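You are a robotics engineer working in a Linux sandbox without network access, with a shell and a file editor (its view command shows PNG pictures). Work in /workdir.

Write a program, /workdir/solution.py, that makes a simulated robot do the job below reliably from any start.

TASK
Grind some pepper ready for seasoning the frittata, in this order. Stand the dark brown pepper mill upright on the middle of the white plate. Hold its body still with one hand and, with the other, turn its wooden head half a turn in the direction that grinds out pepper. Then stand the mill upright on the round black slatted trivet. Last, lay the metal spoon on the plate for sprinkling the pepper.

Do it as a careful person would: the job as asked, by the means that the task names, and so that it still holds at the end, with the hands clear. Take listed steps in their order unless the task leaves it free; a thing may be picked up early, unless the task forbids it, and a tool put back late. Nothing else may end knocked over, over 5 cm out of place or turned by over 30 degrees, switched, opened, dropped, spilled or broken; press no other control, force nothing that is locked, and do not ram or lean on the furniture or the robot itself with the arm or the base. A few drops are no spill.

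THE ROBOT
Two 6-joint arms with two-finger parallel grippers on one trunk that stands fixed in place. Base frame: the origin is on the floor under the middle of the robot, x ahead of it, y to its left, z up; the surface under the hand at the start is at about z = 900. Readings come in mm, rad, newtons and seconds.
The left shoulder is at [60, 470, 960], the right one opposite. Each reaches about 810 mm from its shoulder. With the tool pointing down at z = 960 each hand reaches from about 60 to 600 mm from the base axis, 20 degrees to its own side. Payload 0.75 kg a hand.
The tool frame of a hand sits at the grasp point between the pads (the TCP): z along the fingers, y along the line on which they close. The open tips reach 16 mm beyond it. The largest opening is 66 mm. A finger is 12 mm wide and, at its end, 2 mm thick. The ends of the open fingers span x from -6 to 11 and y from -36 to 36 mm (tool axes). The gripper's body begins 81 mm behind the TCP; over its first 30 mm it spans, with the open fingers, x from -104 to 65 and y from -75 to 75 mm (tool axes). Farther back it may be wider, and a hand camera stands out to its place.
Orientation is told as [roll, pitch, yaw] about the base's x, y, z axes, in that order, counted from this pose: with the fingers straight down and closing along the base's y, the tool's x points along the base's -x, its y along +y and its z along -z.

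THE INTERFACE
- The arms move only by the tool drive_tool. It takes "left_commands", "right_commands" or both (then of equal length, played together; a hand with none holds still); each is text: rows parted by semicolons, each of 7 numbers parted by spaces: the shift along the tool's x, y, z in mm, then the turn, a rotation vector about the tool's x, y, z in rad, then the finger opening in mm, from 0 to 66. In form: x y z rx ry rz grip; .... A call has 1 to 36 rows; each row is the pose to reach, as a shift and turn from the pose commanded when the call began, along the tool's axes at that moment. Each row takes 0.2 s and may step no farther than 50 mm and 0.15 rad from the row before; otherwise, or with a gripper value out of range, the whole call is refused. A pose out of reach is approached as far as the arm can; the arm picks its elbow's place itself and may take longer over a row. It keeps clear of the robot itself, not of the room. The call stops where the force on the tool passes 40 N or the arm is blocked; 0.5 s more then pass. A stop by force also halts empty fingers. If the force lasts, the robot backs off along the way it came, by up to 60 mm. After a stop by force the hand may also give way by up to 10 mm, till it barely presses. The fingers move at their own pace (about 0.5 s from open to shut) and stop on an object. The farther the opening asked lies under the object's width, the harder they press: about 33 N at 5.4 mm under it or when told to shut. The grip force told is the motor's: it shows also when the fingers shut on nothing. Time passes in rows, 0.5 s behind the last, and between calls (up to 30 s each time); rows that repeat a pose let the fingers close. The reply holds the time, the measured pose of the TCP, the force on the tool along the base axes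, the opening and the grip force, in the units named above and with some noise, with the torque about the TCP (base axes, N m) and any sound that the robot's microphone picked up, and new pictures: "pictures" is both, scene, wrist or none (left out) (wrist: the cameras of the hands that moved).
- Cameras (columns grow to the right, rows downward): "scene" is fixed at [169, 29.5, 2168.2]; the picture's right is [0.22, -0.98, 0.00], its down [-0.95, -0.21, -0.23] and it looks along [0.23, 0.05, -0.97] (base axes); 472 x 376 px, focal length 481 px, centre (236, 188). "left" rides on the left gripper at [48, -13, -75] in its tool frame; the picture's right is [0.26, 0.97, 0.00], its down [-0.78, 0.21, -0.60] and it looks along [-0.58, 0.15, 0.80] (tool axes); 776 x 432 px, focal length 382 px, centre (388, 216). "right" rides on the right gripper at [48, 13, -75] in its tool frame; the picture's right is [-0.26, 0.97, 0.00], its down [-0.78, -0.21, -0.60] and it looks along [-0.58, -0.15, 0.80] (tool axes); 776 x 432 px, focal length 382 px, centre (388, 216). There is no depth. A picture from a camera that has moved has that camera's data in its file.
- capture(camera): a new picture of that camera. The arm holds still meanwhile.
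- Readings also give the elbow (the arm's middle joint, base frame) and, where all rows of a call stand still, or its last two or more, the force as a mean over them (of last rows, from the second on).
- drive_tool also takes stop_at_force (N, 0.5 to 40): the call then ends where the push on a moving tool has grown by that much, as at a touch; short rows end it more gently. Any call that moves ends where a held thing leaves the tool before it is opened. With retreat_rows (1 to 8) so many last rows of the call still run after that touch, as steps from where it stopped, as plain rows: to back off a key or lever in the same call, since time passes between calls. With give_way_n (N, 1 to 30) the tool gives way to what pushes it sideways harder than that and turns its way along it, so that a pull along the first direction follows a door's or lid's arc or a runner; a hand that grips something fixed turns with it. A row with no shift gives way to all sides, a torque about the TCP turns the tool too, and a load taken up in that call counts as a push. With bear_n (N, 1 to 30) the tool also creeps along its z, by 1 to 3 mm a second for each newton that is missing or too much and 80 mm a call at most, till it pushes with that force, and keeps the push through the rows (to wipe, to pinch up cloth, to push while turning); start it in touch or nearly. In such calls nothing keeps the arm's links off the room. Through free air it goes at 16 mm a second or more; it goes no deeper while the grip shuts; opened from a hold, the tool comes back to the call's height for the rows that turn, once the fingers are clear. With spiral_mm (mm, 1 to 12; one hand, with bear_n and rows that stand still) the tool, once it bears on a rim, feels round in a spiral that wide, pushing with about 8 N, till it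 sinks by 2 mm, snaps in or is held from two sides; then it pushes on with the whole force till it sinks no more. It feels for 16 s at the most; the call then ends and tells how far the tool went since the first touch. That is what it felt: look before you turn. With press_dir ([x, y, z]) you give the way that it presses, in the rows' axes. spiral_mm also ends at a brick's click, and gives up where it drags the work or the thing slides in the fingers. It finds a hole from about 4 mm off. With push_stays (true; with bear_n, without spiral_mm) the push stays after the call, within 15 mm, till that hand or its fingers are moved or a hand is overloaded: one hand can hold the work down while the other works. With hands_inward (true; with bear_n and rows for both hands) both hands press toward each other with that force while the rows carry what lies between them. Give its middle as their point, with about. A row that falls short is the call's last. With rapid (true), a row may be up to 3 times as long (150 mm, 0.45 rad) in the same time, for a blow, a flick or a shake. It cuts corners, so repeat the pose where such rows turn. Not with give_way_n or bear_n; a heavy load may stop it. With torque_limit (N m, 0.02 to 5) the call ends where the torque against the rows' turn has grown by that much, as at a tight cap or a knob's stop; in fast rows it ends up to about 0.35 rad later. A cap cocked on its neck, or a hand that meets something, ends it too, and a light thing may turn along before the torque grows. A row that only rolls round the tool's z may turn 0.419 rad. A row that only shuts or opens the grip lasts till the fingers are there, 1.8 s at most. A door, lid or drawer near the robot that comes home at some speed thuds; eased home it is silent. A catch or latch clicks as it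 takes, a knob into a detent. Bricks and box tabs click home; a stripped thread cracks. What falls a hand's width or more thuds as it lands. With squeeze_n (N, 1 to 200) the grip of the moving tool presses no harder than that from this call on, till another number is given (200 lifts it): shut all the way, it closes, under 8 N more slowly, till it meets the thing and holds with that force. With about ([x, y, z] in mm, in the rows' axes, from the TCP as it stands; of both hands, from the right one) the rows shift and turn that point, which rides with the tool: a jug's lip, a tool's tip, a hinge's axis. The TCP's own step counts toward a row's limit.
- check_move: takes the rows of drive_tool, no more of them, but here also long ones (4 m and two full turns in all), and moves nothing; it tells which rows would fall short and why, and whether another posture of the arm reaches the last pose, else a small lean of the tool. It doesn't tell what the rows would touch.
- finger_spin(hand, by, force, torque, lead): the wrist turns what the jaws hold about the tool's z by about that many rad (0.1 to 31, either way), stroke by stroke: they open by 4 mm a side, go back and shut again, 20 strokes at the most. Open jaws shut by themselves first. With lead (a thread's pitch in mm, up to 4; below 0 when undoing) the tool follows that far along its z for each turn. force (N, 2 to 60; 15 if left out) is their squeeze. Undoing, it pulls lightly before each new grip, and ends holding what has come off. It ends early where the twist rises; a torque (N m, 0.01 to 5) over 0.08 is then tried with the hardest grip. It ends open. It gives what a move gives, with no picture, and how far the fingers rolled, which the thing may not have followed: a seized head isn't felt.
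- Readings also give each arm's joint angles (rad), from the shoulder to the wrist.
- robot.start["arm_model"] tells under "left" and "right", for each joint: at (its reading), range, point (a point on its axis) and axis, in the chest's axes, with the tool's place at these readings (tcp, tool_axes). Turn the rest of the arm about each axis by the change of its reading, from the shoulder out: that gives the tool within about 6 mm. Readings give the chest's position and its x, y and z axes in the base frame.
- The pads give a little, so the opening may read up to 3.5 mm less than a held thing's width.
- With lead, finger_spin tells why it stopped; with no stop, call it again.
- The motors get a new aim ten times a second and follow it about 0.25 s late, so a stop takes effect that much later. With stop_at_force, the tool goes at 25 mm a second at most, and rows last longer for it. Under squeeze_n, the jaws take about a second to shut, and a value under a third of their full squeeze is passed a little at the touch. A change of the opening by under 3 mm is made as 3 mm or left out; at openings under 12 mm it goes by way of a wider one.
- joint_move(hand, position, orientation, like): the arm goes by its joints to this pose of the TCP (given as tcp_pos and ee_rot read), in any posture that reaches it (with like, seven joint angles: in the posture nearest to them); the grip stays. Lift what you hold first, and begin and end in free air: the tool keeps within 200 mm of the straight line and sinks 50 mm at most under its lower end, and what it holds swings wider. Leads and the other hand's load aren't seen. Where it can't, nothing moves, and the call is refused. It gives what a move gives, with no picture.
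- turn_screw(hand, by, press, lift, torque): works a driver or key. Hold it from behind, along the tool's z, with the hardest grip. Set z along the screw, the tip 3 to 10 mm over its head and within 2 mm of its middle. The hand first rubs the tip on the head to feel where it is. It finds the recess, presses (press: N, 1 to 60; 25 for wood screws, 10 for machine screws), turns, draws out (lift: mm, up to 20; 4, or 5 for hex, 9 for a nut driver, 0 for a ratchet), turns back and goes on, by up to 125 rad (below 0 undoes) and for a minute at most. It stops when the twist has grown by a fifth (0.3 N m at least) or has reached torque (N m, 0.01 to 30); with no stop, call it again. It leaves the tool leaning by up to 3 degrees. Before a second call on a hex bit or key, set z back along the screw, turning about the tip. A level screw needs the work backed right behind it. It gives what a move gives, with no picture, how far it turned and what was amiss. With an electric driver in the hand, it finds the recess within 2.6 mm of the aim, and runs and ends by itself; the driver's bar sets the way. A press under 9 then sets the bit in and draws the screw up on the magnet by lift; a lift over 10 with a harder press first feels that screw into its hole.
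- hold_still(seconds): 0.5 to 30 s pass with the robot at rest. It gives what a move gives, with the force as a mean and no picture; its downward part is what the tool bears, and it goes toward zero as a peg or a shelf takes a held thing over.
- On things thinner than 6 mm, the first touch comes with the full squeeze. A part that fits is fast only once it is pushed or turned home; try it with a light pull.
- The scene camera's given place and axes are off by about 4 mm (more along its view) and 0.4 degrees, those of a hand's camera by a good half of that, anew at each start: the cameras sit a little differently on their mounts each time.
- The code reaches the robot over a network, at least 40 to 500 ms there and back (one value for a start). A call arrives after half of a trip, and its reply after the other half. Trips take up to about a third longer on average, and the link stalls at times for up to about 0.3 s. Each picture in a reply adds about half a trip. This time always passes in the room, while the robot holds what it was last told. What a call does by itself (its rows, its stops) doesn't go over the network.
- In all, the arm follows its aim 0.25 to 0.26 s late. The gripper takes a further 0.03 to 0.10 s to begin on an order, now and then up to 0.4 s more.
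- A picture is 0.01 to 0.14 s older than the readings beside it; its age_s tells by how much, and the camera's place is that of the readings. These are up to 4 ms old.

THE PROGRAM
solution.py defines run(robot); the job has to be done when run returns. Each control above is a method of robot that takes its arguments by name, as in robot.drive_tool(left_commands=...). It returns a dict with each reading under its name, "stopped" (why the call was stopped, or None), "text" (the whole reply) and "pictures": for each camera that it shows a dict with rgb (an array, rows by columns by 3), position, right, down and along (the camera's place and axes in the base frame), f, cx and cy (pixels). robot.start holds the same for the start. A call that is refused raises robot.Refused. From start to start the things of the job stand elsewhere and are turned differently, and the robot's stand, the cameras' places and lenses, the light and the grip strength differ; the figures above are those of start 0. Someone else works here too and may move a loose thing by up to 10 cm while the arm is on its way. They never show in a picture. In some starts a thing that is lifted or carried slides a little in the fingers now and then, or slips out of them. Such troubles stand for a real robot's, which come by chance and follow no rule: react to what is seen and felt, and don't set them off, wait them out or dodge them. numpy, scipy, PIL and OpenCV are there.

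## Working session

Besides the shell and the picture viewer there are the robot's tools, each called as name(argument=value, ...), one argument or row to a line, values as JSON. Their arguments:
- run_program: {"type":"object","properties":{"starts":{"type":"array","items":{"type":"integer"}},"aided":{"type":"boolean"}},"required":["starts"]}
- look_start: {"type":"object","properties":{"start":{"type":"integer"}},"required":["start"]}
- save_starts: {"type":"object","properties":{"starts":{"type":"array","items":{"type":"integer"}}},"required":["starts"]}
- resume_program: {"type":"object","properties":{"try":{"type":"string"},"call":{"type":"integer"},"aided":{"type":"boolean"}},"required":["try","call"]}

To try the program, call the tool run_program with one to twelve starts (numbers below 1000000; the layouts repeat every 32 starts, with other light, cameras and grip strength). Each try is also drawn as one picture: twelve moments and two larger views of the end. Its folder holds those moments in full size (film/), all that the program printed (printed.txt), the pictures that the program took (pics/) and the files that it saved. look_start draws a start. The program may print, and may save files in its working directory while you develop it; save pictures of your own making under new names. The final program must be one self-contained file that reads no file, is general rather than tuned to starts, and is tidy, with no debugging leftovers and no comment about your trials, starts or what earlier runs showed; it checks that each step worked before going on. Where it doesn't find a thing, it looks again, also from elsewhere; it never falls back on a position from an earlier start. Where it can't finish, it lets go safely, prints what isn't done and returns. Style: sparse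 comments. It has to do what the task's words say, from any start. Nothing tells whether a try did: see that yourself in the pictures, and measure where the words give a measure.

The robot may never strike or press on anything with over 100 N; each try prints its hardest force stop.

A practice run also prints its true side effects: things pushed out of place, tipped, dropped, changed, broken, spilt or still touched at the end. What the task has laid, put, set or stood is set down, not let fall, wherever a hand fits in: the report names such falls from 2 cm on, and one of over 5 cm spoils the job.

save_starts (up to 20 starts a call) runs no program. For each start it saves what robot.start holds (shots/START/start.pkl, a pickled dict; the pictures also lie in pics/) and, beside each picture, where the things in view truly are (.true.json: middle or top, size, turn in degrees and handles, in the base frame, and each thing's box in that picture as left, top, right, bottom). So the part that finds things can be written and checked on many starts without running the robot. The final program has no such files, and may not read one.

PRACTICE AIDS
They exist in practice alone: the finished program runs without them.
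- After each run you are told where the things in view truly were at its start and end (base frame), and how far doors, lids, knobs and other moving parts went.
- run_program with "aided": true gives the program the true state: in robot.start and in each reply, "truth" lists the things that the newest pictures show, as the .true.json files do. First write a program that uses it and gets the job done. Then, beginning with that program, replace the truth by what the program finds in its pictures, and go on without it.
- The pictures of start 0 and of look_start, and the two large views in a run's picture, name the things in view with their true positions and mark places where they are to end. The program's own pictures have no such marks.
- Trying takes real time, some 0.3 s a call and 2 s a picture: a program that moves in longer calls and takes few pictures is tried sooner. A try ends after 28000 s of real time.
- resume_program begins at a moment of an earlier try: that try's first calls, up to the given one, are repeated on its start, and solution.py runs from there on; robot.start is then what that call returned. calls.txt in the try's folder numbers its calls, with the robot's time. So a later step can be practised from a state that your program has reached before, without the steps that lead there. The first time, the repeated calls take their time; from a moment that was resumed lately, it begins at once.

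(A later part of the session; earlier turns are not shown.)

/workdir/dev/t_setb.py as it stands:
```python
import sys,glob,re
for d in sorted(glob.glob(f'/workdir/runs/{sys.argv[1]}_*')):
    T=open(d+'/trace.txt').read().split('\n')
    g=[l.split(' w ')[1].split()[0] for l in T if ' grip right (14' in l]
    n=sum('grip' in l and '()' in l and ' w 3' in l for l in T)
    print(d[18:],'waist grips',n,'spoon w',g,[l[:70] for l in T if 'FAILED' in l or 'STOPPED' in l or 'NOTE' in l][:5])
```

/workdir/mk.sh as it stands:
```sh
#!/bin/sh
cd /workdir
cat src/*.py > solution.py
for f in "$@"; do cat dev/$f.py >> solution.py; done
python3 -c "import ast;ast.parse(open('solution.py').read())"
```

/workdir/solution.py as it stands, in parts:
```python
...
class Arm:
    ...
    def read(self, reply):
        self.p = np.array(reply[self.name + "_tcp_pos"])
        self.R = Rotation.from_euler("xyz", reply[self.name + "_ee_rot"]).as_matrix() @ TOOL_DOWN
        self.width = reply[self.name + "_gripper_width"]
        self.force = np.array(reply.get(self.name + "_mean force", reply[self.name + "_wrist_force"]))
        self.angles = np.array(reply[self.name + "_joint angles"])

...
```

run_program(
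  starts=[1012,1013,1014,1015,1016,1017,1018,1019,1020,1021,1022,1023],
)

```text
start 1012: the program ran to its end; ended at 287 s after 164 calls; force stops 0; side effects: none; picture: runs/044_start1012/film.png
truly, at the start (base frame, mm): pepper mill middle [592.0, 68.0, 1001.0], turned -90.0 degrees; dinner plate middle [385.0, 50.0, 912.0], turned -90.0 degrees; pepper mill head middle [592.0, 68.0, 1090.0], turned to 0.0 degrees (shut 0.0, open 360.0); trivet top [337.0, 365.0, 918.0], turned -144.0 degrees; spoon middle [328.0, -198.0, 909.0], turned 13.0 degrees; trivet middle [337.0, 365.0, 909.0], turned -144.0 degrees; salt mill nut middle [630.0, -510.0, 1084.0], turned to 0.0 degrees (shut 0.0, open 180.0); salt mill head middle [630.0, -510.0, 1052.0], turned to 0.0 degrees (shut 0.0, open 360.0); oven temperature dial middle [219.0, 530.0, 796.0], turned to 0.0 degrees (shut 0.0, open 260.0); salt mill middle [630.0, -510.0, 963.0], turned -90.0 degrees; back left burner knob middle [598.0, 308.0, 917.0], turned to 0.0 degrees (shut 0.0, open 180.0)
truly, at the end (base frame, mm): pepper mill middle [339.0, 364.0, 981.0], turned -75.0 degrees; dinner plate middle [381.0, 51.0, 912.0], turned -90.0 degrees; pepper mill head middle [339.0, 364.0, 1070.0], turned to 186.3 degrees (shut 0.0, open 360.0); trivet top [337.0, 365.0, 918.0], turned -144.0 degrees; spoon middle [369.0, 49.0, 921.0], turned 58.0 degrees; pepper mill nut middle [339.0, 364.0, 1102.0], turned to 0.0 degrees (shut 0.0, open 180.0); trivet middle [337.0, 365.0, 909.0], turned -144.0 degrees; salt mill nut middle [630.0, -510.0, 1084.0], turned to 0.0 degrees (shut 0.0, open 180.0); salt mill head middle [630.0, -510.0, 1052.0], turned to 0.0 degrees (shut 0.0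, open 360.0); oven temperature dial middle [219.0, 530.0, 796.0], turned to 0.0 degrees (shut 0.0, open 260.0); salt mill middle [630.0, -510.0, 963.0], turned -90.0 degrees; back left burner knob middle [598.0, 308.0, 917.0], turned to 0.0 degrees (shut 0.0, open 180.0)
truly, parts that move: pepper mill head turns from 0 (shut) to 360 (open) degrees: 0 at the start, -0.1 to 186.3 on the way, 186.3 at the end; salt mill nut turns from 0 (shut) to 180 (open) degrees: 0 at the start, 0 to 0 on the way, 0 at the end; salt mill head turns from 0 (shut) to 360 (open) degrees: 0 at the start, 0 to 0 on the way, 0 at the end; oven temperature dial turns from 0 (shut) to 260 (open) degrees: 0 at the start, 0 to 0 on the way, 0 at the end; back left burner knob turns from 0 (shut) to 180 (open) degrees: 0 at the start, 0 to 0 on the way, 0 at the end; pepper mill nut turns from 0 (shut) to 180 (open) degrees: 0 at the start, 0 to 0 on the way, 0 at the end; front left burner knob turns from 0 (shut) to 180 (open) degrees: 0 at the start, 0 to 0 on the way, 0 at the end; top drawer unit drawer slides from 0 (shut) to 475 (open) mm: 0 at the start, 0 to 0 on the way, 0 at the end
Done.

start 1013: the program ran to its end; ended at 276 s after 155 calls; force stops 0; side effects: none; picture: runs/044_start1013/film.png
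truly, at the start (base frame, mm): pepper mill middle [592.0, 68.0, 1001.0], turned -90.0 degrees; dinner plate middle [385.0, 50.0, 912.0], turned -90.0 degrees; pepper mill head middle [592.0, 68.0, 1090.0], turned to 0.0 degrees (shut 0.0, open 360.0); trivet top [384.0, 380.0, 918.0], turned 82.0 degrees; spoon middle [441.0, -247.0, 909.0], turned 50.0 degrees; trivet middle [384.0, 380.0, 909.0], turned 82.0 degrees; salt mill head middle [630.0, -510.0, 1052.0], turned to 0.0 degrees (shut 0.0, open 360.0); oven temperature dial middle [219.0, 530.0, 796.0], turned to 0.0 degrees (shut 0.0, open 260.0); salt mill middle [630.0, -510.0, 963.0], turned -90.0 degrees; back left burner knob middle [598.0, 308.0, 917.0], turned to 0.0 degrees (shut 0.0, open 180.0)
truly, at the end (base frame, mm): pepper mill middle [384.0, 376.0, 981.0], turned -71.0 degrees; dinner plate middle [386.0, 50.0, 912.0], turned -90.0 degrees; pepper mill head middle [384.0, 376.0, 1070.0], turned to 184.8 degrees (shut 0.0, open 360.0); trivet top [384.0, 380.0, 918.0], turned 82.0 degrees; spoon middle [380.0, 44.0, 921.0], turned 58.0 degrees; pepper mill nut middle [384.0, 376.0, 1102.0], turned to 0.0 degrees (shut 0.0, open 180.0); trivet middle [384.0, 380.0, 909.0], turned 82.0 degrees; salt mill nut middle [630.0, -510.0, 1084.0], turned to 0.0 degrees (shut 0.0, open 180.0); salt mill head middle [630.0, -510.0, 1052.0], turned to 0.0 degrees (shut 0.0, open 360.0); oven temperature dial middle [219.0, 530.0, 796.0], turned to 0.0 degrees (shut 0.0, open 260.0); salt mill middle [630.0, -510.0, 963.0], turned -90.0 degrees; back left burner knob middle [598.0, 308.0, 917.0], turned to 0.0 degrees (shut 0.0, open 180.0)
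truly, parts that move: pepper mill head turns from 0 (shut) to 360 (open) degrees: 0 at the start, -0.1 to 184.9 on the way, 184.8 at the end; salt mill head turns from 0 (shut) to 360 (open) degrees: 0 at the start, 0 to 0 on the way, 0 at the end; oven temperature dial turns from 0 (shut) to 260 (open) degrees: 0 at the start, 0 to 0 on the way, 0 at the end; back left burner knob turns from 0 (shut) to 180 (open) degrees: 0 at the start, 0 to 0 on the way, 0 at the end; front left burner knob turns from 0 (shut) to 180 (open) degrees: 0 at the start, 0 to 0 on the way, 0 at the end; top drawer unit drawer slides from 0 (shut) to 475 (open) mm: 0 at the start, 0 to 0 on the way, 0 at the end; back middle burner knob turns from 0 (shut) to 180 (open) degrees: 0 at the start, 0 to 0 on the way, 0 at the end; pepper mill nut turns from 0 (shut) to 180 (open) degrees: 0 at the start, 0 to 0 on the way, 0 at the end
Done.

start 1014: the program ran to its end; ended at 240 s after 155 calls; force stops 0; side effects: none; picture: runs/044_start1014/film.png
truly, at the start (base frame, mm): pepper mill middle [592.0, 68.0, 1001.0], turned -90.0 degrees; dinner plate middle [385.0, 50.0, 912.0], turned -90.0 degrees; pepper mill head middle [592.0, 68.0, 1090.0], turned to 0.0 degrees (shut 0.0, open 360.0); trivet top [315.0, 338.0, 918.0], turned 101.0 degrees; spoon middle [411.0, -210.0, 909.0], turned -137.0 degrees; trivet middle [315.0, 338.0, 909.0], turned 101.0 degrees; salt mill head middle [630.0, -510.0, 1052.0], turned to 0.0 degrees (shut 0.0, open 360.0); oven temperature dial middle [219.0, 530.0, 796.0], turned to 0.0 degrees (shut 0.0, open 260.0); salt mill middle [630.0, -510.0, 963.0], turned -90.0 degrees; back left burner knob middle [598.0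, 308.0, 917.0], turned to 0.0 degrees (shut 0.0, open 180.0)
truly, at the end (base frame, mm): pepper mill middle [313.0, 334.0, 981.0], turned -81.0 degrees; dinner plate middle [389.0, 47.0, 912.0], turned -89.0 degrees; pepper mill head middle [313.0, 334.0, 1070.0], turned to 186.7 degrees (shut 0.0, open 360.0); trivet top [315.0, 338.0, 918.0], turned 101.0 degrees; spoon middle [389.0, 56.0, 920.0], turned -132.0 degrees; pepper mill nut middle [313.0, 334.0, 1102.0], turned to 0.0 degrees (shut 0.0, open 180.0); trivet middle [315.0, 338.0, 909.0], turned 101.0 degrees; salt mill nut middle [630.0, -510.0, 1084.0], turned to 0.0 degrees (shut 0.0, open 180.0); salt mill head middle [630.0, -510.0, 1052.0], turned to 0.0 degrees (shut 0.0, open 360.0); oven temperature dial middle [219.0, 530.0, 796.0], turned to 0.0 degrees (shut 0.0, open 260.0); salt mill middle [630.0, -510.0, 963.0], turned -90.0 degrees; back left burner knob middle [598.0, 308.0, 917.0], turned to 0.0 degrees (shut 0.0, open 180.0)
truly, parts that move: pepper mill head turns from 0 (shut) to 360 (open) degrees: 0 at the start, 0 to 186.7 on the way, 186.7 at the end; salt mill head turns from 0 (shut) to 360 (open) degrees: 0 at the start, 0 to 0 on the way, 0 at the end; oven temperature dial turns from 0 (shut) to 260 (open) degrees: 0 at the start, 0 to 0 on the way, 0 at the end; back left burner knob turns from 0 (shut) to 180 (open) degrees: 0 at the start, 0 to 0 on the way, 0 at the end; pepper mill nut turns from 0 (shut) to 180 (open) degrees: 0 at the start, 0 to 0 on the way, 0 at the end; front left burner knob turns from 0 (shut) to 180 (open) degrees: 0 at the start, 0 to 0 on the way, 0 at the end; top drawer unit drawer slides from 0 (shut) to 475 (open) mm: 0 at the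 start, 0 to 0 on the way, 0 at the end; back middle burner knob turns from 0 (shut) to 180 (open) degrees: 0 at the start, 0 to 0 on the way, 0 at the end
Done.

start 1015: the program ran to its end; ended at 274 s after 161 calls; force stops 0; side effects: none; picture: runs/044_start1015/film.png
truly, at the start (base frame, mm): pepper mill middle [592.0, 68.0, 1001.0], turned -90.0 degrees; dinner plate middle [385.0, 50.0, 912.0], turned -90.0 degrees; pepper mill head middle [592.0, 68.0, 1090.0], turned to 0.0 degrees (shut 0.0, open 360.0); trivet top [323.0, 330.0, 918.0], turned -2.0 degrees; spoon middle [451.0, -272.0, 909.0], turned -107.0 degrees; trivet middle [323.0, 330.0, 909.0], turned -2.0 degrees; salt mill head middle [630.0, -510.0, 1052.0], turned to 0.0 degrees (shut 0.0, open 360.0); oven temperature dial middle [219.0, 530.0, 796.0], turned to 0.0 degrees (shut 0.0, open 260.0); salt mill middle [630.0, -510.0, 963.0], turned -90.0 degrees; back left burner knob middle [598.0, 308.0, 917.0], turned to 0.0 degrees (shut 0.0, open 180.0)
truly, at the end (base frame, mm): pepper mill middle [323.0, 329.0, 981.0], turned -77.0 degrees; dinner plate middle [386.0, 50.0, 912.0], turned -90.0 degrees; pepper mill head middle [323.0, 329.0, 1070.0], turned to 185.4 degrees (shut 0.0, open 360.0); trivet top [323.0, 330.0, 918.0], turned -2.0 degrees; spoon middle [382.0, 46.0, 923.0], turned -121.0 degrees; pepper mill nut middle [323.0, 329.0, 1102.0], turned to 0.0 degrees (shut 0.0, open 180.0); trivet middle [323.0, 330.0, 909.0], turned -2.0 degrees; salt mill nut middle [630.0, -510.0, 1084.0], turned to 0.0 degrees (shut 0.0, open 180.0); salt mill head middle [630.0, -510.0, 1052.0], turned to 0.0 degrees (shut 0.0, open 360.0); oven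 temperature dial middle [219.0, 530.0, 796.0], turned to 0.0 degrees (shut 0.0, open 260.0); salt mill middle [630.0, -510.0, 963.0], turned -90.0 degrees; back left burner knob middle [598.0, 308.0, 917.0], turned to 0.0 degrees (shut 0.0, open 180.0)
truly, parts that move: pepper mill head turns from 0 (shut) to 360 (open) degrees: 0 at the start, 0 to 185.4 on the way, 185.4 at the end; salt mill head turns from 0 (shut) to 360 (open) degrees: 0 at the start, 0 to 0 on the way, 0 at the end; oven temperature dial turns from 0 (shut) to 260 (open) degrees: 0 at the start, 0 to 0 on the way, 0 at the end; back left burner knob turns from 0 (shut) to 180 (open) degrees: 0 at the start, 0 to 0 on the way, 0 at the end; pepper mill nut turns from 0 (shut) to 180 (open) degrees: 0 at the start, 0 to 0 on the way, 0 at the end; front left burner knob turns from 0 (shut) to 180 (open) degrees: 0 at the start, 0 to 0 on the way, 0 at the end; top drawer unit drawer slides from 0 (shut) to 475 (open) mm: 0 at the start, 0 to 0 on the way, 0 at the end; back middle burner knob turns from 0 (shut) to 180 (open) degrees: 0 at the start, 0 to 0 on the way, 0 at the end
Done.

start 1016: the program ran to its end; ended at 251 s after 156 calls; force stops 0; side effects: none; picture: runs/044_start1016/film.png
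truly, at the start (base frame, mm): pepper mill middle [592.0, 68.0, 1001.0], turned -90.0 degrees; dinner plate middle [385.0, 50.0, 912.0], turned -90.0 degrees; pepper mill head middle [592.0, 68.0, 1090.0], turned to 0.0 degrees (shut 0.0, open 360.0); trivet top [417.0, 355.0, 918.0], turned -62.0 degrees; spoon middle [405.0, -295.0, 909.0], turned -103.0 degrees; trivet middle [417.0, 355.0, 909.0], turned -62.0 degrees; salt mill head middle [630.0, -510.0, 1052.0], turned to 0.0 degrees (shut 0.0, open 360.0); oven temperature dial middle [219.0, 530.0, 796.0], turned to 0.0 degrees (shut 0.0, open 260.0); salt mill middle [630.0, -510.0, 963.0], turned -90.0 degrees; back left burner knob middle [598.0, 308.0, 917.0], turned to 0.0 degrees (shut 0.0, open 180.0)
truly, at the end (base frame, mm): pepper mill middle [420.0, 353.0, 981.0], turned -68.0 degrees; dinner plate middle [385.0, 50.0, 912.0], turned -90.0 degrees; pepper mill head middle [420.0, 353.0, 1070.0], turned to 185.7 degrees (shut 0.0, open 360.0); trivet top [417.0, 355.0, 918.0], turned -62.0 degrees; spoon middle [383.0, 37.0, 921.0], turned -129.0 degrees; pepper mill nut middle [420.0, 353.0, 1102.0], turned to 0.0 degrees (shut 0.0, open 180.0); trivet middle [417.0, 355.0, 909.0], turned -62.0 degrees; salt mill nut middle [630.0, -510.0, 1084.0], turned to 0.0 degrees (shut 0.0, open 180.0); salt mill head middle [630.0, -510.0, 1052.0], turned to 0.0 degrees (shut 0.0, open 360.0); oven temperature dial middle [219.0, 530.0, 796.0], turned to 0.0 degrees (shut 0.0, open 260.0); salt mill middle [630.0, -510.0, 963.0], turned -90.0 degrees; back left burner knob middle [598.0, 308.0, 917.0], turned to 0.0 degrees (shut 0.0, open 180.0)
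truly, parts that move: pepper mill head turns from 0 (shut) to 360 (open) degrees: 0 at the start, -0.2 to 185.7 on the way, 185.7 at the end; salt mill head turns from 0 (shut) to 360 (open) degrees: 0 at the start, 0 to 0 on the way, 0 at the end; oven temperature dial turns from 0 (shut) to 260 (open) degrees: 0 at the start, 0 to 0 on the way, 0 at the end; back left burner knob turns from 0 (shut) to 180 (open) degrees: 0 at the start, 0 to 0 on the way, 0 at the end; front left burner knob turns from 0 (shut) to 180 (open) degrees: 0 at the start, 0 to 0 on the way, 0 at the end; top drawer unit drawer slides from 0 (shut) to 475 (open) mm: 0 at the start, 0 to 0 on the way, 0 at the end; back middle burner knob turns from 0 (shut) to 180 (open) degrees: 0 at the start, 0 to 0 on the way, 0 at the end; pepper mill nut turns from 0 (shut) to 180 (open) degrees: 0 at the start, 0 to 0 on the way, 0 at the end
Done.

start 1017: the program ran to its end; ended at 286 s after 189 calls; force stops 0; side effects: none; picture: runs/044_start1017/film.png
truly, at the start (base frame, mm): pepper mill middle [592.0, 118.0, 1001.0], turned -90.0 degrees; dinner plate middle [370.0, 85.0, 912.0], turned 94.0 degrees; pepper mill head middle [592.0, 118.0, 1090.0], turned to 0.0 degrees (shut 0.0, open 360.0); trivet top [424.0, 429.0, 918.0], turned -96.0 degrees; spoon middle [418.0, -220.0, 909.0], turned 68.0 degrees; trivet middle [424.0, 429.0, 909.0], turned -96.0 degrees; salt mill nut middle [630.0, -460.0, 1084.0], turned to 0.0 degrees (shut 0.0, open 180.0); salt mill head middle [630.0, -460.0, 1052.0], turned to 0.0 degrees (shut 0.0, open 360.0); salt mill middle [630.0, -460.0, 963.0], turned -90.0 degrees; oven temperature dial middle [219.0, 580.0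, 796.0], turned to 0.0 degrees (shut 0.0, open 260.0); back left burner knob middle [598.0, 358.0, 917.0], turned to 0.0 degrees (shut 0.0, open 180.0); front left burner knob middle [658.0, 358.0, 917.0], turned to 0.0 degrees (shut 0.0, open 180.0)
truly, at the end (base frame, mm): pepper mill middle [426.0, 434.0, 981.0], turned -66.0 degrees; dinner plate middle [369.0, 86.0, 912.0], turned 94.0 degrees; pepper mill head middle [426.0, 434.0, 1070.0], turned to 184.8 degrees (shut 0.0, open 360.0); trivet top [424.0, 429.0, 918.0], turned -96.0 degrees; spoon middle [355.0, 86.0, 921.0], turned 59.0 degrees; pepper mill nut middle [426.0, 434.0, 1102.0], turned to 0.0 degrees (shut 0.0, open 180.0); trivet middle [424.0, 429.0, 909.0], turned -96.0 degrees; salt mill nut middle [630.0, -460.0, 1084.0], turned to 0.0 degrees (shut 0.0, open 180.0); salt mill head middle [630.0, -460.0, 1052.0], turned to 0.0 degrees (shut 0.0, open 360.0); salt mill middle [630.0, -460.0, 963.0], turned -90.0 degrees; oven temperature dial middle [219.0, 580.0, 796.0], turned to 0.0 degrees (shut 0.0, open 260.0); back left burner knob middle [598.0, 358.0, 917.0], turned to 0.0 degrees (shut 0.0, open 180.0)
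truly, parts that move: pepper mill head turns from 0 (shut) to 360 (open) degrees: 0 at the start, 0 to 184.8 on the way, 184.8 at the end; salt mill nut turns from 0 (shut) to 180 (open) degrees: 0 at the start, 0 to 0 on the way, 0 at the end; salt mill head turns from 0 (shut) to 360 (open) degrees: 0 at the start, 0 to 0 on the way, 0 at the end; oven temperature dial turns from 0 (shut) to 260 (open) degrees: 0 at the start, 0 to 0 on the way, 0 at the end; back left burner knob turns from 0 (shut) to 180 (open) degrees: 0 at the start, 0 to 0 on the way, 0 at the end; front left burner knob turns from 0 (shut) to 180 (open) degrees: 0 at the start, 0 to 0 on the way, 0 at the end; top drawer unit drawer slides from 0 (shut) to 475 (open) mm: 0 at the start, 0 to 0 on the way, 0 at the end; back middle burner knob turns from 0 (shut) to 180 (open) degrees: 0 at the start, 0 to 0 on the way, 0 at the end
Setback: the spoon is not where it was.
Setback: the fingers did not close on the spoon's handle.
Done.

start 1018: the program ran to its end; ended at 303 s after 165 calls; force stops 0; side effects: none; picture: runs/044_start1018/film.png
truly, at the start (base frame, mm): pepper mill middle [592.0, 68.0, 1001.0], turned -90.0 degrees; dinner plate middle [385.0, 50.0, 912.0], turned -90.0 degrees; pepper mill head middle [592.0, 68.0, 1090.0], turned to 0.0 degrees (shut 0.0, open 360.0); trivet top [459.0, 362.0, 918.0], turned -87.0 degrees; spoon middle [371.0, -248.0, 909.0], turned -160.0 degrees; trivet middle [459.0, 362.0, 909.0], turned -87.0 degrees; salt mill nut middle [630.0, -510.0, 1084.0], turned to 0.0 degrees (shut 0.0, open 180.0); salt mill head middle [630.0, -510.0, 1052.0], turned to 0.0 degrees (shut 0.0, open 360.0); oven temperature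 dial middle [219.0, 530.0, 796.0], turned to 0.0 degrees (shut 0.0, open 260.0); salt mill middle [630.0, -510.0, 963.0], turned -90.0 degrees; back left burner knob middle [598.0, 308.0, 917.0], turned to 0.0 degrees (shut 0.0, open 180.0)
truly, at the end (base frame, mm): pepper mill middle [462.0, 366.0, 981.0], turned -66.0 degrees; dinner plate middle [384.0, 50.0, 912.0], turned -90.0 degrees; pepper mill head middle [462.0, 366.0, 1070.0], turned to 187.4 degrees (shut 0.0, open 360.0); trivet top [459.0, 362.0, 918.0], turned -87.0 degrees; spoon middle [376.0, 42.0, 920.0], turned -133.0 degrees; pepper mill nut middle [462.0, 366.0, 1102.0], turned to 0.0 degrees (shut 0.0, open 180.0); trivet middle [459.0, 362.0, 909.0], turned -87.0 degrees; salt mill nut middle [630.0, -510.0, 1084.0], turned to 0.0 degrees (shut 0.0, open 180.0); salt mill head middle [630.0, -510.0, 1052.0], turned to 0.0 degrees (shut 0.0, open 360.0); oven temperature dial middle [219.0, 530.0, 796.0], turned to 0.0 degrees (shut 0.0, open 260.0); salt mill middle [630.0, -510.0, 963.0], turned -90.0 degrees; back left burner knob middle [598.0, 308.0, 917.0], turned to 0.0 degrees (shut 0.0, open 180.0)
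truly, parts that move: pepper mill head turns from 0 (shut) to 360 (open) degrees: 0 at the start, -0.7 to 187.4 on the way, 187.4 at the end; salt mill nut turns from 0 (shut) to 180 (open) degrees: 0 at the start, 0 to 0 on the way, 0 at the end; salt mill head turns from 0 (shut) to 360 (open) degrees: 0 at the start, 0 to 0 on the way, 0 at the end; oven temperature dial turns from 0 (shut) to 260 (open) degrees: 0 at the start, 0 to 0 on the way, 0 at the end; back left burner knob turns from 0 (shut) to 180 (open) degrees: 0 at the start, 0 to 0 on the way, 0 at the end; pepper mill nut turns from 0 (shut) to 180 (open) degrees: 0 at the start, 0 to 0 on the way, 0 at the end; front left burner knob turns from 0 (shut) to 180 (open) degrees: 0 at the start, 0 to 0 on the way, 0 at the end; top drawer unit drawer slides from 0 (shut) to 475 (open) mm: 0 at the start, 0 to 0 on the way, 0 at the end
Setback: the spoon is not where it was.
Done.

start 1019: the program ran to its end; ended at 242 s after 161 calls; force stops 0; side effects: none; picture: runs/044_start1019/film.png
truly, at the start (base frame, mm): pepper mill middle [592.0, 68.0, 1001.0], turned -90.0 degrees; dinner plate middle [363.0, 39.0, 912.0], turned -5.0 degrees; pepper mill head middle [592.0, 68.0, 1090.0], turned to 0.0 degrees (shut 0.0, open 360.0); trivet top [348.0, 391.0, 918.0], turned 51.0 degrees; spoon middle [388.0, -230.0, 909.0], turned -73.0 degrees; trivet middle [348.0, 391.0, 909.0], turned 51.0 degrees; salt mill head middle [630.0, -510.0, 1052.0], turned to 0.0 degrees (shut 0.0, open 360.0); oven temperature dial middle [219.0, 530.0, 796.0], turned to 0.0 degrees (shut 0.0, open 260.0); salt mill middle [630.0, -510.0, 963.0], turned -90.0 degrees; back left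 burner knob middle [598.0, 308.0, 917.0], turned to 0.0 degrees (shut 0.0, open 180.0)
truly, at the end (base frame, mm): pepper mill middle [346.0, 385.0, 981.0], turned -71.0 degrees; dinner plate middle [364.0, 39.0, 912.0], turned -4.0 degrees; pepper mill head middle [346.0, 385.0, 1070.0], turned to 186.2 degrees (shut 0.0, open 360.0); trivet top [348.0, 391.0, 918.0], turned 51.0 degrees; spoon middle [366.0, 32.0, 922.0], turned -122.0 degrees; pepper mill nut middle [346.0, 385.0, 1102.0], turned to 0.0 degrees (shut 0.0, open 180.0); trivet middle [348.0, 391.0, 909.0], turned 51.0 degrees; salt mill nut middle [630.0, -510.0, 1084.0], turned to 0.0 degrees (shut 0.0, open 180.0); salt mill head middle [630.0, -510.0, 1052.0], turned to 0.0 degrees (shut 0.0, open 360.0); oven temperature dial middle [219.0, 530.0, 796.0], turned to 0.0 degrees (shut 0.0, open 260.0); salt mill middle [630.0, -510.0, 963.0], turned -90.0 degrees; back left burner knob middle [598.0, 308.0, 917.0], turned to 0.0 degrees (shut 0.0, open 180.0)
truly, parts that move: pepper mill head turns from 0 (shut) to 360 (open) degrees: 0 at the start, -0.1 to 186.2 on the way, 186.2 at the end; salt mill head turns from 0 (shut) to 360 (open) degrees: 0 at the start, 0 to 0 on the way, 0 at the end; oven temperature dial turns from 0 (shut) to 260 (open) degrees: 0 at the start, 0 to 0 on the way, 0 at the end; back left burner knob turns from 0 (shut) to 180 (open) degrees: 0 at the start, 0 to 0 on the way, 0 at the end; pepper mill nut turns from 0 (shut) to 180 (open) degrees: 0 at the start, 0 to 0 on the way, 0 at the end; front left burner knob turns from 0 (shut) to 180 (open) degrees: 0 at the start, 0 to 0 on the way, 0 at the end; top drawer unit drawer slides from 0 (shut) to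 475 (open) mm: 0 at the start, 0 to 0 on the way, 0 at the end; salt mill nut turns from 0 (shut) to 180 (open) degrees: 0 at the start, 0 to 0 on the way, 0 at the end
Done.

start 1020: the program ran to its end; ended at 252 s after 172 calls; force stops 0; side effects: none; picture: runs/044_start1020/film.png
truly, at the start (base frame, mm): pepper mill middle [592.0, 68.0, 1001.0], turned -90.0 degrees; dinner plate middle [385.0, 50.0, 912.0], turned -90.0 degrees; pepper mill head middle [592.0, 68.0, 1090.0], turned to 0.0 degrees (shut 0.0, open 360.0); trivet top [365.0, 342.0, 918.0], turned 96.0 degrees; spoon middle [305.0, -239.0, 909.0], turned -145.0 degrees; trivet middle [365.0, 342.0, 909.0], turned 96.0 degrees; salt mill head middle [630.0, -510.0, 1052.0], turned to 0.0 degrees (shut 0.0, open 360.0); salt mill middle [630.0, -510.0, 963.0], turned -90.0 degrees; back left burner knob middle [598.0, 308.0, 917.0], turned to 0.0 degrees (shut 0.0, open 180.0)
truly, at the end (base frame, mm): pepper mill middle [370.0, 344.0, 981.0], turned -75.0 degrees; dinner plate middle [382.0, 43.0, 912.0], turned -89.0 degrees; pepper mill head middle [370.0, 344.0, 1070.0], turned to 186.8 degrees (shut 0.0, open 360.0); trivet top [365.0, 342.0, 918.0], turned 96.0 degrees; spoon middle [383.0, 52.0, 921.0], turned -133.0 degrees; pepper mill nut middle [370.0, 344.0, 1102.0], turned to 0.0 degrees (shut 0.0, open 180.0); trivet middle [365.0, 342.0, 909.0], turned 96.0 degrees; salt mill nut middle [630.0, -510.0, 1084.0], turned to 0.0 degrees (shut 0.0, open 180.0); salt mill head middle [630.0, -510.0, 1052.0], turned to 0.0 degrees (shut 0.0, open 360.0); salt mill middle [630.0, -510.0, 963.0], turned -90.0 degrees; back left burner knob middle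 [598.0, 308.0, 917.0], turned to 0.0 degrees (shut 0.0, open 180.0)
truly, parts that move: pepper mill head turns from 0 (shut) to 360 (open) degrees: 0 at the start, 0 to 186.8 on the way, 186.8 at the end; salt mill head turns from 0 (shut) to 360 (open) degrees: 0 at the start, 0 to 0 on the way, 0 at the end; back left burner knob turns from 0 (shut) to 180 (open) degrees: 0 at the start, 0 to 0 on the way, 0 at the end; pepper mill nut turns from 0 (shut) to 180 (open) degrees: 0 at the start, 0 to 0 on the way, 0 at the end; front left burner knob turns from 0 (shut) to 180 (open) degrees: 0 at the start, 0 to 0 on the way, 0 at the end; back middle burner knob turns from 0 (shut) to 180 (open) degrees: 0 at the start, 0 to 0 on the way, 0 at the end; salt mill nut turns from 0 (shut) to 180 (open) degrees: 0 at the start, 0 to 0 on the way, 0 at the end; front middle burner knob turns from 0 (shut) to 180 (open) degrees: 0 at the start, 0 to 0 on the way, 0 at the end
Done.

start 1021: the program ran to its end; ended at 236 s after 165 calls; force stops 0; side effects: none; picture: runs/044_start1021/film.png
truly, at the start (base frame, mm): pepper mill middle [592.0, 68.0, 1001.0], turned -90.0 degrees; dinner plate middle [385.0, 50.0, 912.0], turned -90.0 degrees; pepper mill head middle [592.0, 68.0, 1090.0], turned to 0.0 degrees (shut 0.0, open 360.0); trivet top [333.0, 311.0, 918.0], turned 5.0 degrees; spoon middle [361.0, -241.0, 909.0], turned -115.0 degrees; trivet middle [333.0, 311.0, 909.0], turned 5.0 degrees; salt mill nut middle [630.0, -510.0, 1084.0], turned to 0.0 degrees (shut 0.0, open 180.0); salt mill head middle [630.0, -510.0, 1052.0], turned to 0.0 degrees (shut 0.0, open 360.0); oven temperature dial middle [219.0, 530.0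, 796.0], turned to 0.0 degrees (shut 0.0, open 260.0); salt mill middle [630.0, -510.0, 963.0], turned -90.0 degrees; back left burner knob middle [598.0, 308.0, 917.0], turned to 0.0 degrees (shut 0.0, open 180.0)
truly, at the end (base frame, mm): pepper mill middle [334.0, 309.0, 981.0], turned -83.0 degrees; dinner plate middle [384.0, 49.0, 912.0], turned -90.0 degrees; pepper mill head middle [334.0, 309.0, 1070.0], turned to 187.8 degrees (shut 0.0, open 360.0); trivet top [333.0, 311.0, 918.0], turned 5.0 degrees; spoon middle [376.0, 62.0, 921.0], turned -121.0 degrees; pepper mill nut middle [334.0, 309.0, 1102.0], turned to 0.0 degrees (shut 0.0, open 180.0); trivet middle [333.0, 311.0, 909.0], turned 5.0 degrees; salt mill nut middle [630.0, -510.0, 1084.0], turned to 0.0 degrees (shut 0.0, open 180.0); salt mill head middle [630.0, -510.0, 1052.0], turned to 0.0 degrees (shut 0.0, open 360.0); oven temperature dial middle [219.0, 530.0, 796.0], turned to 0.0 degrees (shut 0.0, open 260.0); salt mill middle [630.0, -510.0, 963.0], turned -90.0 degrees; back left burner knob middle [598.0, 308.0, 917.0], turned to 0.0 degrees (shut 0.0, open 180.0)
truly, parts that move: pepper mill head turns from 0 (shut) to 360 (open) degrees: 0 at the start, 0 to 187.8 on the way, 187.8 at the end; salt mill nut turns from 0 (shut) to 180 (open) degrees: 0 at the start, 0 to 0 on the way, 0 at the end; salt mill head turns from 0 (shut) to 360 (open) degrees: 0 at the start, 0 to 0 on the way, 0 at the end; oven temperature dial turns from 0 (shut) to 260 (open) degrees: 0 at the start, 0 to 0 on the way, 0 at the end; back left burner knob turns from 0 (shut) to 180 (open) degrees: 0 at the start, 0 to 0 on the way, 0 at the end; pepper mill nut turns from 0 (shut) to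 180 (open) degrees: 0 at the start, 0 to 0 on the way, 0 at the end; front left burner knob turns from 0 (shut) to 180 (open) degrees: 0 at the start, 0 to 0 on the way, 0 at the end; top drawer unit drawer slides from 0 (shut) to 475 (open) mm: 0 at the start, 0 to 0 on the way, 0 at the end
Done.

start 1022: the program ran to its end; ended at 308 s after 157 calls; force stops 0; side effects: none; picture: runs/044_start1022/film.png
truly, at the start (base frame, mm): pepper mill middle [592.0, 68.0, 1001.0], turned -90.0 degrees; dinner plate middle [356.0, 40.0, 912.0], turned -178.0 degrees; pepper mill head middle [592.0, 68.0, 1090.0], turned to 0.0 degrees (shut 0.0, open 360.0); trivet top [395.0, 358.0, 918.0], turned 78.0 degrees; spoon middle [297.0, -220.0, 909.0], turned -145.0 degrees; trivet middle [395.0, 358.0, 909.0], turned 78.0 degrees; salt mill head middle [630.0, -510.0, 1052.0], turned to 0.0 degrees (shut 0.0, open 360.0); oven temperature dial middle [219.0, 530.0, 796.0], turned to 0.0 degrees (shut 0.0, open 260.0); salt mill middle [630.0, -510.0, 963.0], turned -90.0 degrees; back left burner knob middle [598.0, 308.0, 917.0], turned to 0.0 degrees (shut 0.0, open 180.0)
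truly, at the end (base frame, mm): pepper mill middle [397.0, 362.0, 981.0], turned -68.0 degrees; dinner plate middle [356.0, 40.0, 912.0], turned -178.0 degrees; pepper mill head middle [397.0, 362.0, 1070.0], turned to 183.4 degrees (shut 0.0, open 360.0); trivet top [395.0, 358.0, 918.0], turned 78.0 degrees; spoon middle [357.0, 46.0, 920.0], turned -117.0 degrees; pepper mill nut middle [397.0, 362.0, 1102.0], turned to 0.0 degrees (shut 0.0, open 180.0); trivet middle [395.0, 358.0, 909.0], turned 78.0 degrees; salt mill nut middle [630.0, -510.0, 1084.0], turned to 0.0 degrees (shut 0.0, open 180.0); salt mill head middle [630.0, -510.0, 1052.0], turned to 0.0 degrees (shut 0.0, open 360.0); oven temperature dial middle [219.0, 530.0, 796.0], turned to 0.0 degrees (shut 0.0, open 260.0); salt mill middle [630.0, -510.0, 963.0], turned -90.0 degrees; back left burner knob middle [598.0, 308.0, 917.0], turned to 0.0 degrees (shut 0.0, open 180.0)
truly, parts that move: pepper mill head turns from 0 (shut) to 360 (open) degrees: 0 at the start, 0 to 183.4 on the way, 183.4 at the end; salt mill head turns from 0 (shut) to 360 (open) degrees: 0 at the start, 0 to 0 on the way, 0 at the end; oven temperature dial turns from 0 (shut) to 260 (open) degrees: 0 at the start, 0 to 0 on the way, 0 at the end; back left burner knob turns from 0 (shut) to 180 (open) degrees: 0 at the start, 0 to 0 on the way, 0 at the end; pepper mill nut turns from 0 (shut) to 180 (open) degrees: 0 at the start, 0 to 0 on the way, 0 at the end; front left burner knob turns from 0 (shut) to 180 (open) degrees: 0 at the start, 0 to 0 on the way, 0 at the end; top drawer unit drawer slides from 0 (shut) to 475 (open) mm: 0 at the start, 0 to 0 on the way, 0 at the end; salt mill nut turns from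 0 (shut) to 180 (open) degrees: 0 at the start, 0 to 0 on the way, 0 at the end
Done.

start 1023: the program ran to its end; ended at 257 s after 162 calls; force stops 0; side effects: none; picture: runs/044_start1023/film.png
truly, at the start (base frame, mm): pepper mill middle [592.0, 168.0, 1001.0], turned -90.0 degrees; dinner plate middle [385.0, 150.0, 912.0], turned -90.0 degrees; pepper mill head middle [592.0, 168.0, 1090.0], turned to 0.0 degrees (shut 0.0, open 360.0); trivet top [345.0, 413.0, 918.0], turned 165.0 degrees; spoon middle [439.0, -106.0, 909.0], turned -80.0 degrees; trivet middle [345.0, 413.0, 909.0], turned 165.0 degrees; salt mill nut middle [630.0, -410.0, 1084.0], turned to 0.0 degrees (shut 0.0, open 180.0); salt mill head middle [630.0, -410.0, 1052.0], turned to 0.0 degrees (shut 0.0, open 360.0); back left burner knob middle [598.0, 408.0, 917.0], turned to 0.0 degrees (shut 0.0, open 180.0); salt mill middle [630.0, -410.0, 963.0], turned -90.0 degrees; oven temperature dial middle [219.0, 630.0, 796.0], turned to 0.0 degrees (shut 0.0, open 260.0); pepper mill nut middle [592.0, 168.0, 1122.0], turned to 0.0 degrees (shut 0.0, open 180.0); front left burner knob middle [658.0, 408.0, 917.0], turned to 0.0 degrees (shut 0.0, open 180.0)
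truly, at the end (base frame, mm): pepper mill middle [344.0, 414.0, 981.0], turned -68.0 degrees; dinner plate middle [385.0, 150.0, 912.0], turned -90.0 degrees; pepper mill head middle [344.0, 414.0, 1070.0], turned to 185.0 degrees (shut 0.0, open 360.0); trivet top [345.0, 413.0, 918.0], turned 165.0 degrees; spoon middle [388.0, 141.0, 922.0], turned -118.0 degrees; pepper mill nut middle [344.0, 414.0, 1102.0], turned to 0.0 degrees (shut 0.0, open 180.0); trivet middle [345.0, 413.0, 909.0], turned 165.0 degrees; salt mill nut middle [630.0, -410.0, 1084.0], turned to 0.0 degrees (shut 0.0, open 180.0); salt mill head middle [630.0, -410.0, 1052.0], turned to 0.0 degrees (shut 0.0, open 360.0); back left burner knob middle [598.0, 408.0, 917.0], turned to 0.0 degrees (shut 0.0, open 180.0); salt mill middle [630.0, -410.0, 963.0], turned -90.0 degrees; oven temperature dial middle [219.0, 630.0, 796.0], turned to 0.0 degrees (shut 0.0, open 260.0)
truly, parts that move: pepper mill head turns from 0 (shut) to 360 (open) degrees: 0 at the start, -0.2 to 185 on the way, 185 at the end; salt mill nut turns from 0 (shut) to 180 (open) degrees: 0 at the start, 0 to 0 on the way, 0 at the end; salt mill head turns from 0 (shut) to 360 (open) degrees: 0 at the start, 0 to 0 on the way, 0 at the end; back left burner knob turns from 0 (shut) to 180 (open) degrees: 0 at the start, 0 to 0 on the way, 0 at the end; oven temperature dial turns from 0 (shut) to 260 (open) degrees: 0 at the start, 0 to 0 on the way, 0 at the end; pepper mill nut turns from 0 (shut) to 180 (open) degrees: 0 at the start, 0 to 0 on the way, 0 at the end; front left burner knob turns from 0 (shut) to 180 (open) degrees: 0 at the start, 0 to 0 on the way, 0 at the end; top drawer unit drawer slides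 from 0 (shut) to 475 (open) mm: 0 at the start, 0 to 0 on the way, 0 at the end
Done.
```

```bash
cd /workdir; python3 dev/t_setb.py 044; python3 dev/t_mid.py 044
```

```text
start1012 waist grips 3 spoon w ['4.2'] []
start1013 waist grips 3 spoon w ['3.8'] []
start1014 waist grips 3 spoon w ['4.1'] []
start1015 waist grips 3 spoon w ['4.1'] []
start1016 waist grips 3 spoon w ['4.6'] []
start1017 waist grips 3 spoon w ['0.0', '3.6'] ['[126] FAILED the spoon is not where it was', "[146] FAILED the fingers did not close on the spoon's handle"]
start1018 waist grips 3 spoon w ['5.5'] ['[126] FAILED the spoon is not where it was']
start1019 waist grips 3 spoon w ['4.2'] []
start1020 waist grips 3 spoon w ['4.4'] []
start1021 waist grips 3 spoon w ['4.0'] []
start1022 waist grips 3 spoon w ['3.7'] []
start1023 waist grips 3 spoon w ['5.1'] []
044_start1012 ['022:19mm', '040:11mm', '110:12mm']
044_start1013 ['022:14mm', '039:4mm', '099:4mm']
044_start1014 ['022:13mm', '101:4mm']
044_start1015 ['024:7mm', '041:5mm', '106:5mm']
044_start1016 ['039:2mm', '103:2mm']
044_start1017 ['038:9mm', '103:9mm']
044_start1018 ['022:3mm', '039:8mm', '106:12mm']
044_start1019 ['038:3mm', '101:3mm']
044_start1020 ['023:16mm', '040:4mm', '105:1mm']
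044_start1021 ['038:2mm', '105:4mm']
044_start1022 ['025:7mm', '043:2mm', '106:6mm']
044_start1023 ['022:12mm', '040:3mm', '107:5mm']
```

View /workdir/view/mid.png

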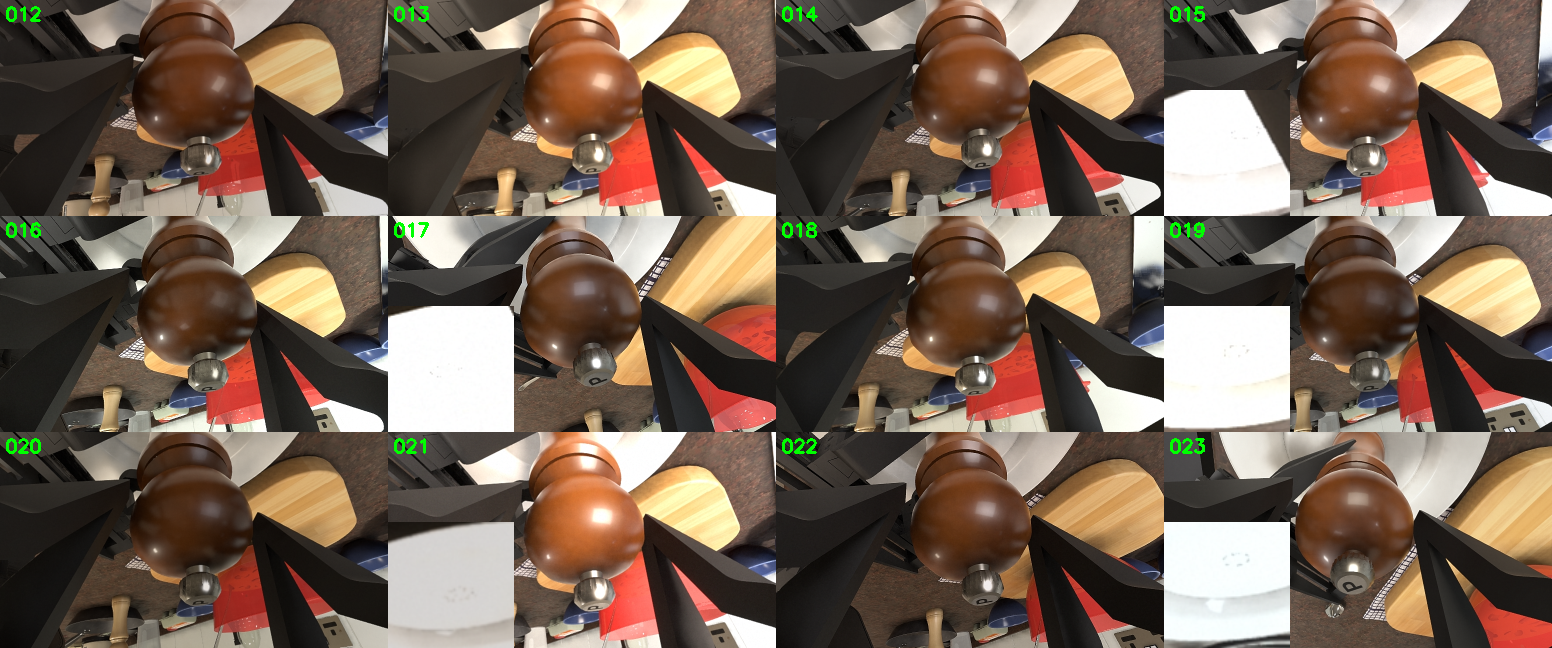

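```bash
cd /workdir && ./mk.sh && cp solution.py dev/clean_044.txt; sed -n '/FAILED the spoon is not/,/FAILED the fingers/p' runs/044_start1017/trace.txt | cut -c1-170
```

```text
[126] FAILED the spoon is not where it was
[127] move right [ 382.6 -274.6 1001.9] err [-0.3  1.   3. ] [-0.  -0.3  0.4] lean 30 st 0.61 w 66.0 F [ 0.  1. -9.]
[128] move right [ 371.7 -291.4 1039.5] err [-0.7 -1.4  0.4] [ 0.1 -0.  -0.1] lean 30 st 0.63 w 66.0 F [ 0.  1. -9.]
[129] move right [ 344.4 -354.8 1159.8] err [-0.7 -0.4  1.5] [-0.5 -0.2 -0.1] lean 30 st 0.75 w 66.0 F [-0.  2. -8.]
[130] move right [ 295.  -470.  1189.8] err [ 1.   0.6 -0.3] [ 0.  -0.2  0.2] lean 0 st 0.81 w 66.0 F [ -9.   0. -13.]
[131] see_plate 0.94 [362.9  82.3 924. ] 0
[131] see_spoon 0.27 [298.5 154.  920. ] 72
[131] see_spoon 0.78 [ 349.2 -196.6  910. ] 68
[131] see_spoon 0.71 [ 347.4 -195.9  917. ] 68
[132] move right [ 313.6 -284.6 1030. ] err [0.9 0.4 1.1] [-0.3  0.  -0.2] lean 10 st 0.64 w 66.0 F [1. 0. 6.]
[133] see_spoon 0.62 [ 349.4 -198.5  910. ] 68
[133] fit_spoon 0.80 [ 348.2 -197.9  914.8] d [-1.3  0.6  4.8] 68
[134] move right [ 333.  -235.   968.9] err [-0.  -1.4 -0.2] [ 0.2  0.  -0. ] lean 30 st 0.54 w 66.0 F [1. 1. 6.]
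[135] fit_spoon 0.83 [ 354.3 -195.7  912.4] d [ 6.2  2.3 -2.5] 68
[136] move right [ 356.4 -190.6  938.4] err [-0.5 -1.  -0.9] [ 0.  -0.1  0.2] lean 30 st 0.58 w 32.0 F [-9. -8.  0.]
[137] fit_spoon 0.77 [ 357.  -195.2  910.6] d [ 2.7  0.4 -1.7] 67
[145] lower right True [ 354.6 -190.9  919. ] F [-4. -4.  4.] z [937.5, 937.5, 933.4, 930.4, 926.5, 923.1, 920.4, 919.0, 919.0, 919.0]
[146] grip right (14,) w 0.0 [ 352.9 -189.9  918.2]
[146] FAILED the fingers did not close on the spoon's handle
```

```bash
cd /workdir && python3 - <<'EOF'
import ast,re,collections
s=open('solution.py').read(); t=ast.parse(s)
names=collections.Counter(re.findall(r'[A-Za-z_][A-Za-z_0-9]*',s))
defs=[n.name for n in ast.walk(t) if isinstance(n,(ast.FunctionDef,ast.ClassDef))]
defs+=[x.id for n in t.body if isinstance(n,ast.Assign) for y in n.targets for x in ast.walk(y) if isinstance(x,ast.Name)]
print('unused',[d for d in defs if names[d]<2])
for f in ast.walk(t):
    if isinstance(f,ast.FunctionDef):
        st={n.id for n in ast.walk(f) if isinstance(n,ast.Name) and isinstance(n.ctx,ast.Store)}|{a.arg for a in f.args.args}
        ld={n.id for n in ast.walk(f) if isinstance(n,ast.Name) and isinstance(n.ctx,ast.Load)}
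        if st-ld-{'_','self'}: print(f.name,st-ld-{'_','self'})
print([i for i,l in enumerate(s.split('\n'),1) if len(l)>120])
print('\n'.join(l.strip() for l in s.split('\n') if '#' in l and '-----' not in l))
EOF
grep -n "open(\|pickle\|import " solution.py
```

```text
unused []
[]
COUNTER_HUE = np.array([0.2, 0.17])  # log of red over green, and of green over blue
STRETCH = 0.935  # a straighter arm reads its own friction as a collision
# For a spoon that reaches under the plate, cover leads from its middle to the plate's.
# Along the spoon from its middle toward its bowl: half its width, and its height as it lies.
# Height over the foot and radius.
# The head alone passes for a mill that leans toward the camera, so leaning is a last resort.
SPOON_NECK, SPOON_SQUEEZE = 9.0, 14  # the flat part of the handle would roll over between the fingers
# Half a turn of the hand or none, its lean along the spoon, and how far from the spoon's middle it grips.
# The arm's own errors turn with it about its shoulder.
# The fingers pass on either side of the nut, and only then turn round it.
# A spoon that lies across the plate's rim is taken by its free end, and hangs lower.
5:from collections import namedtuple
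7:import cv2
8:import numpy as np
9:from scipy import ndimage
10:from scipy.spatial.transform import Rotation
```

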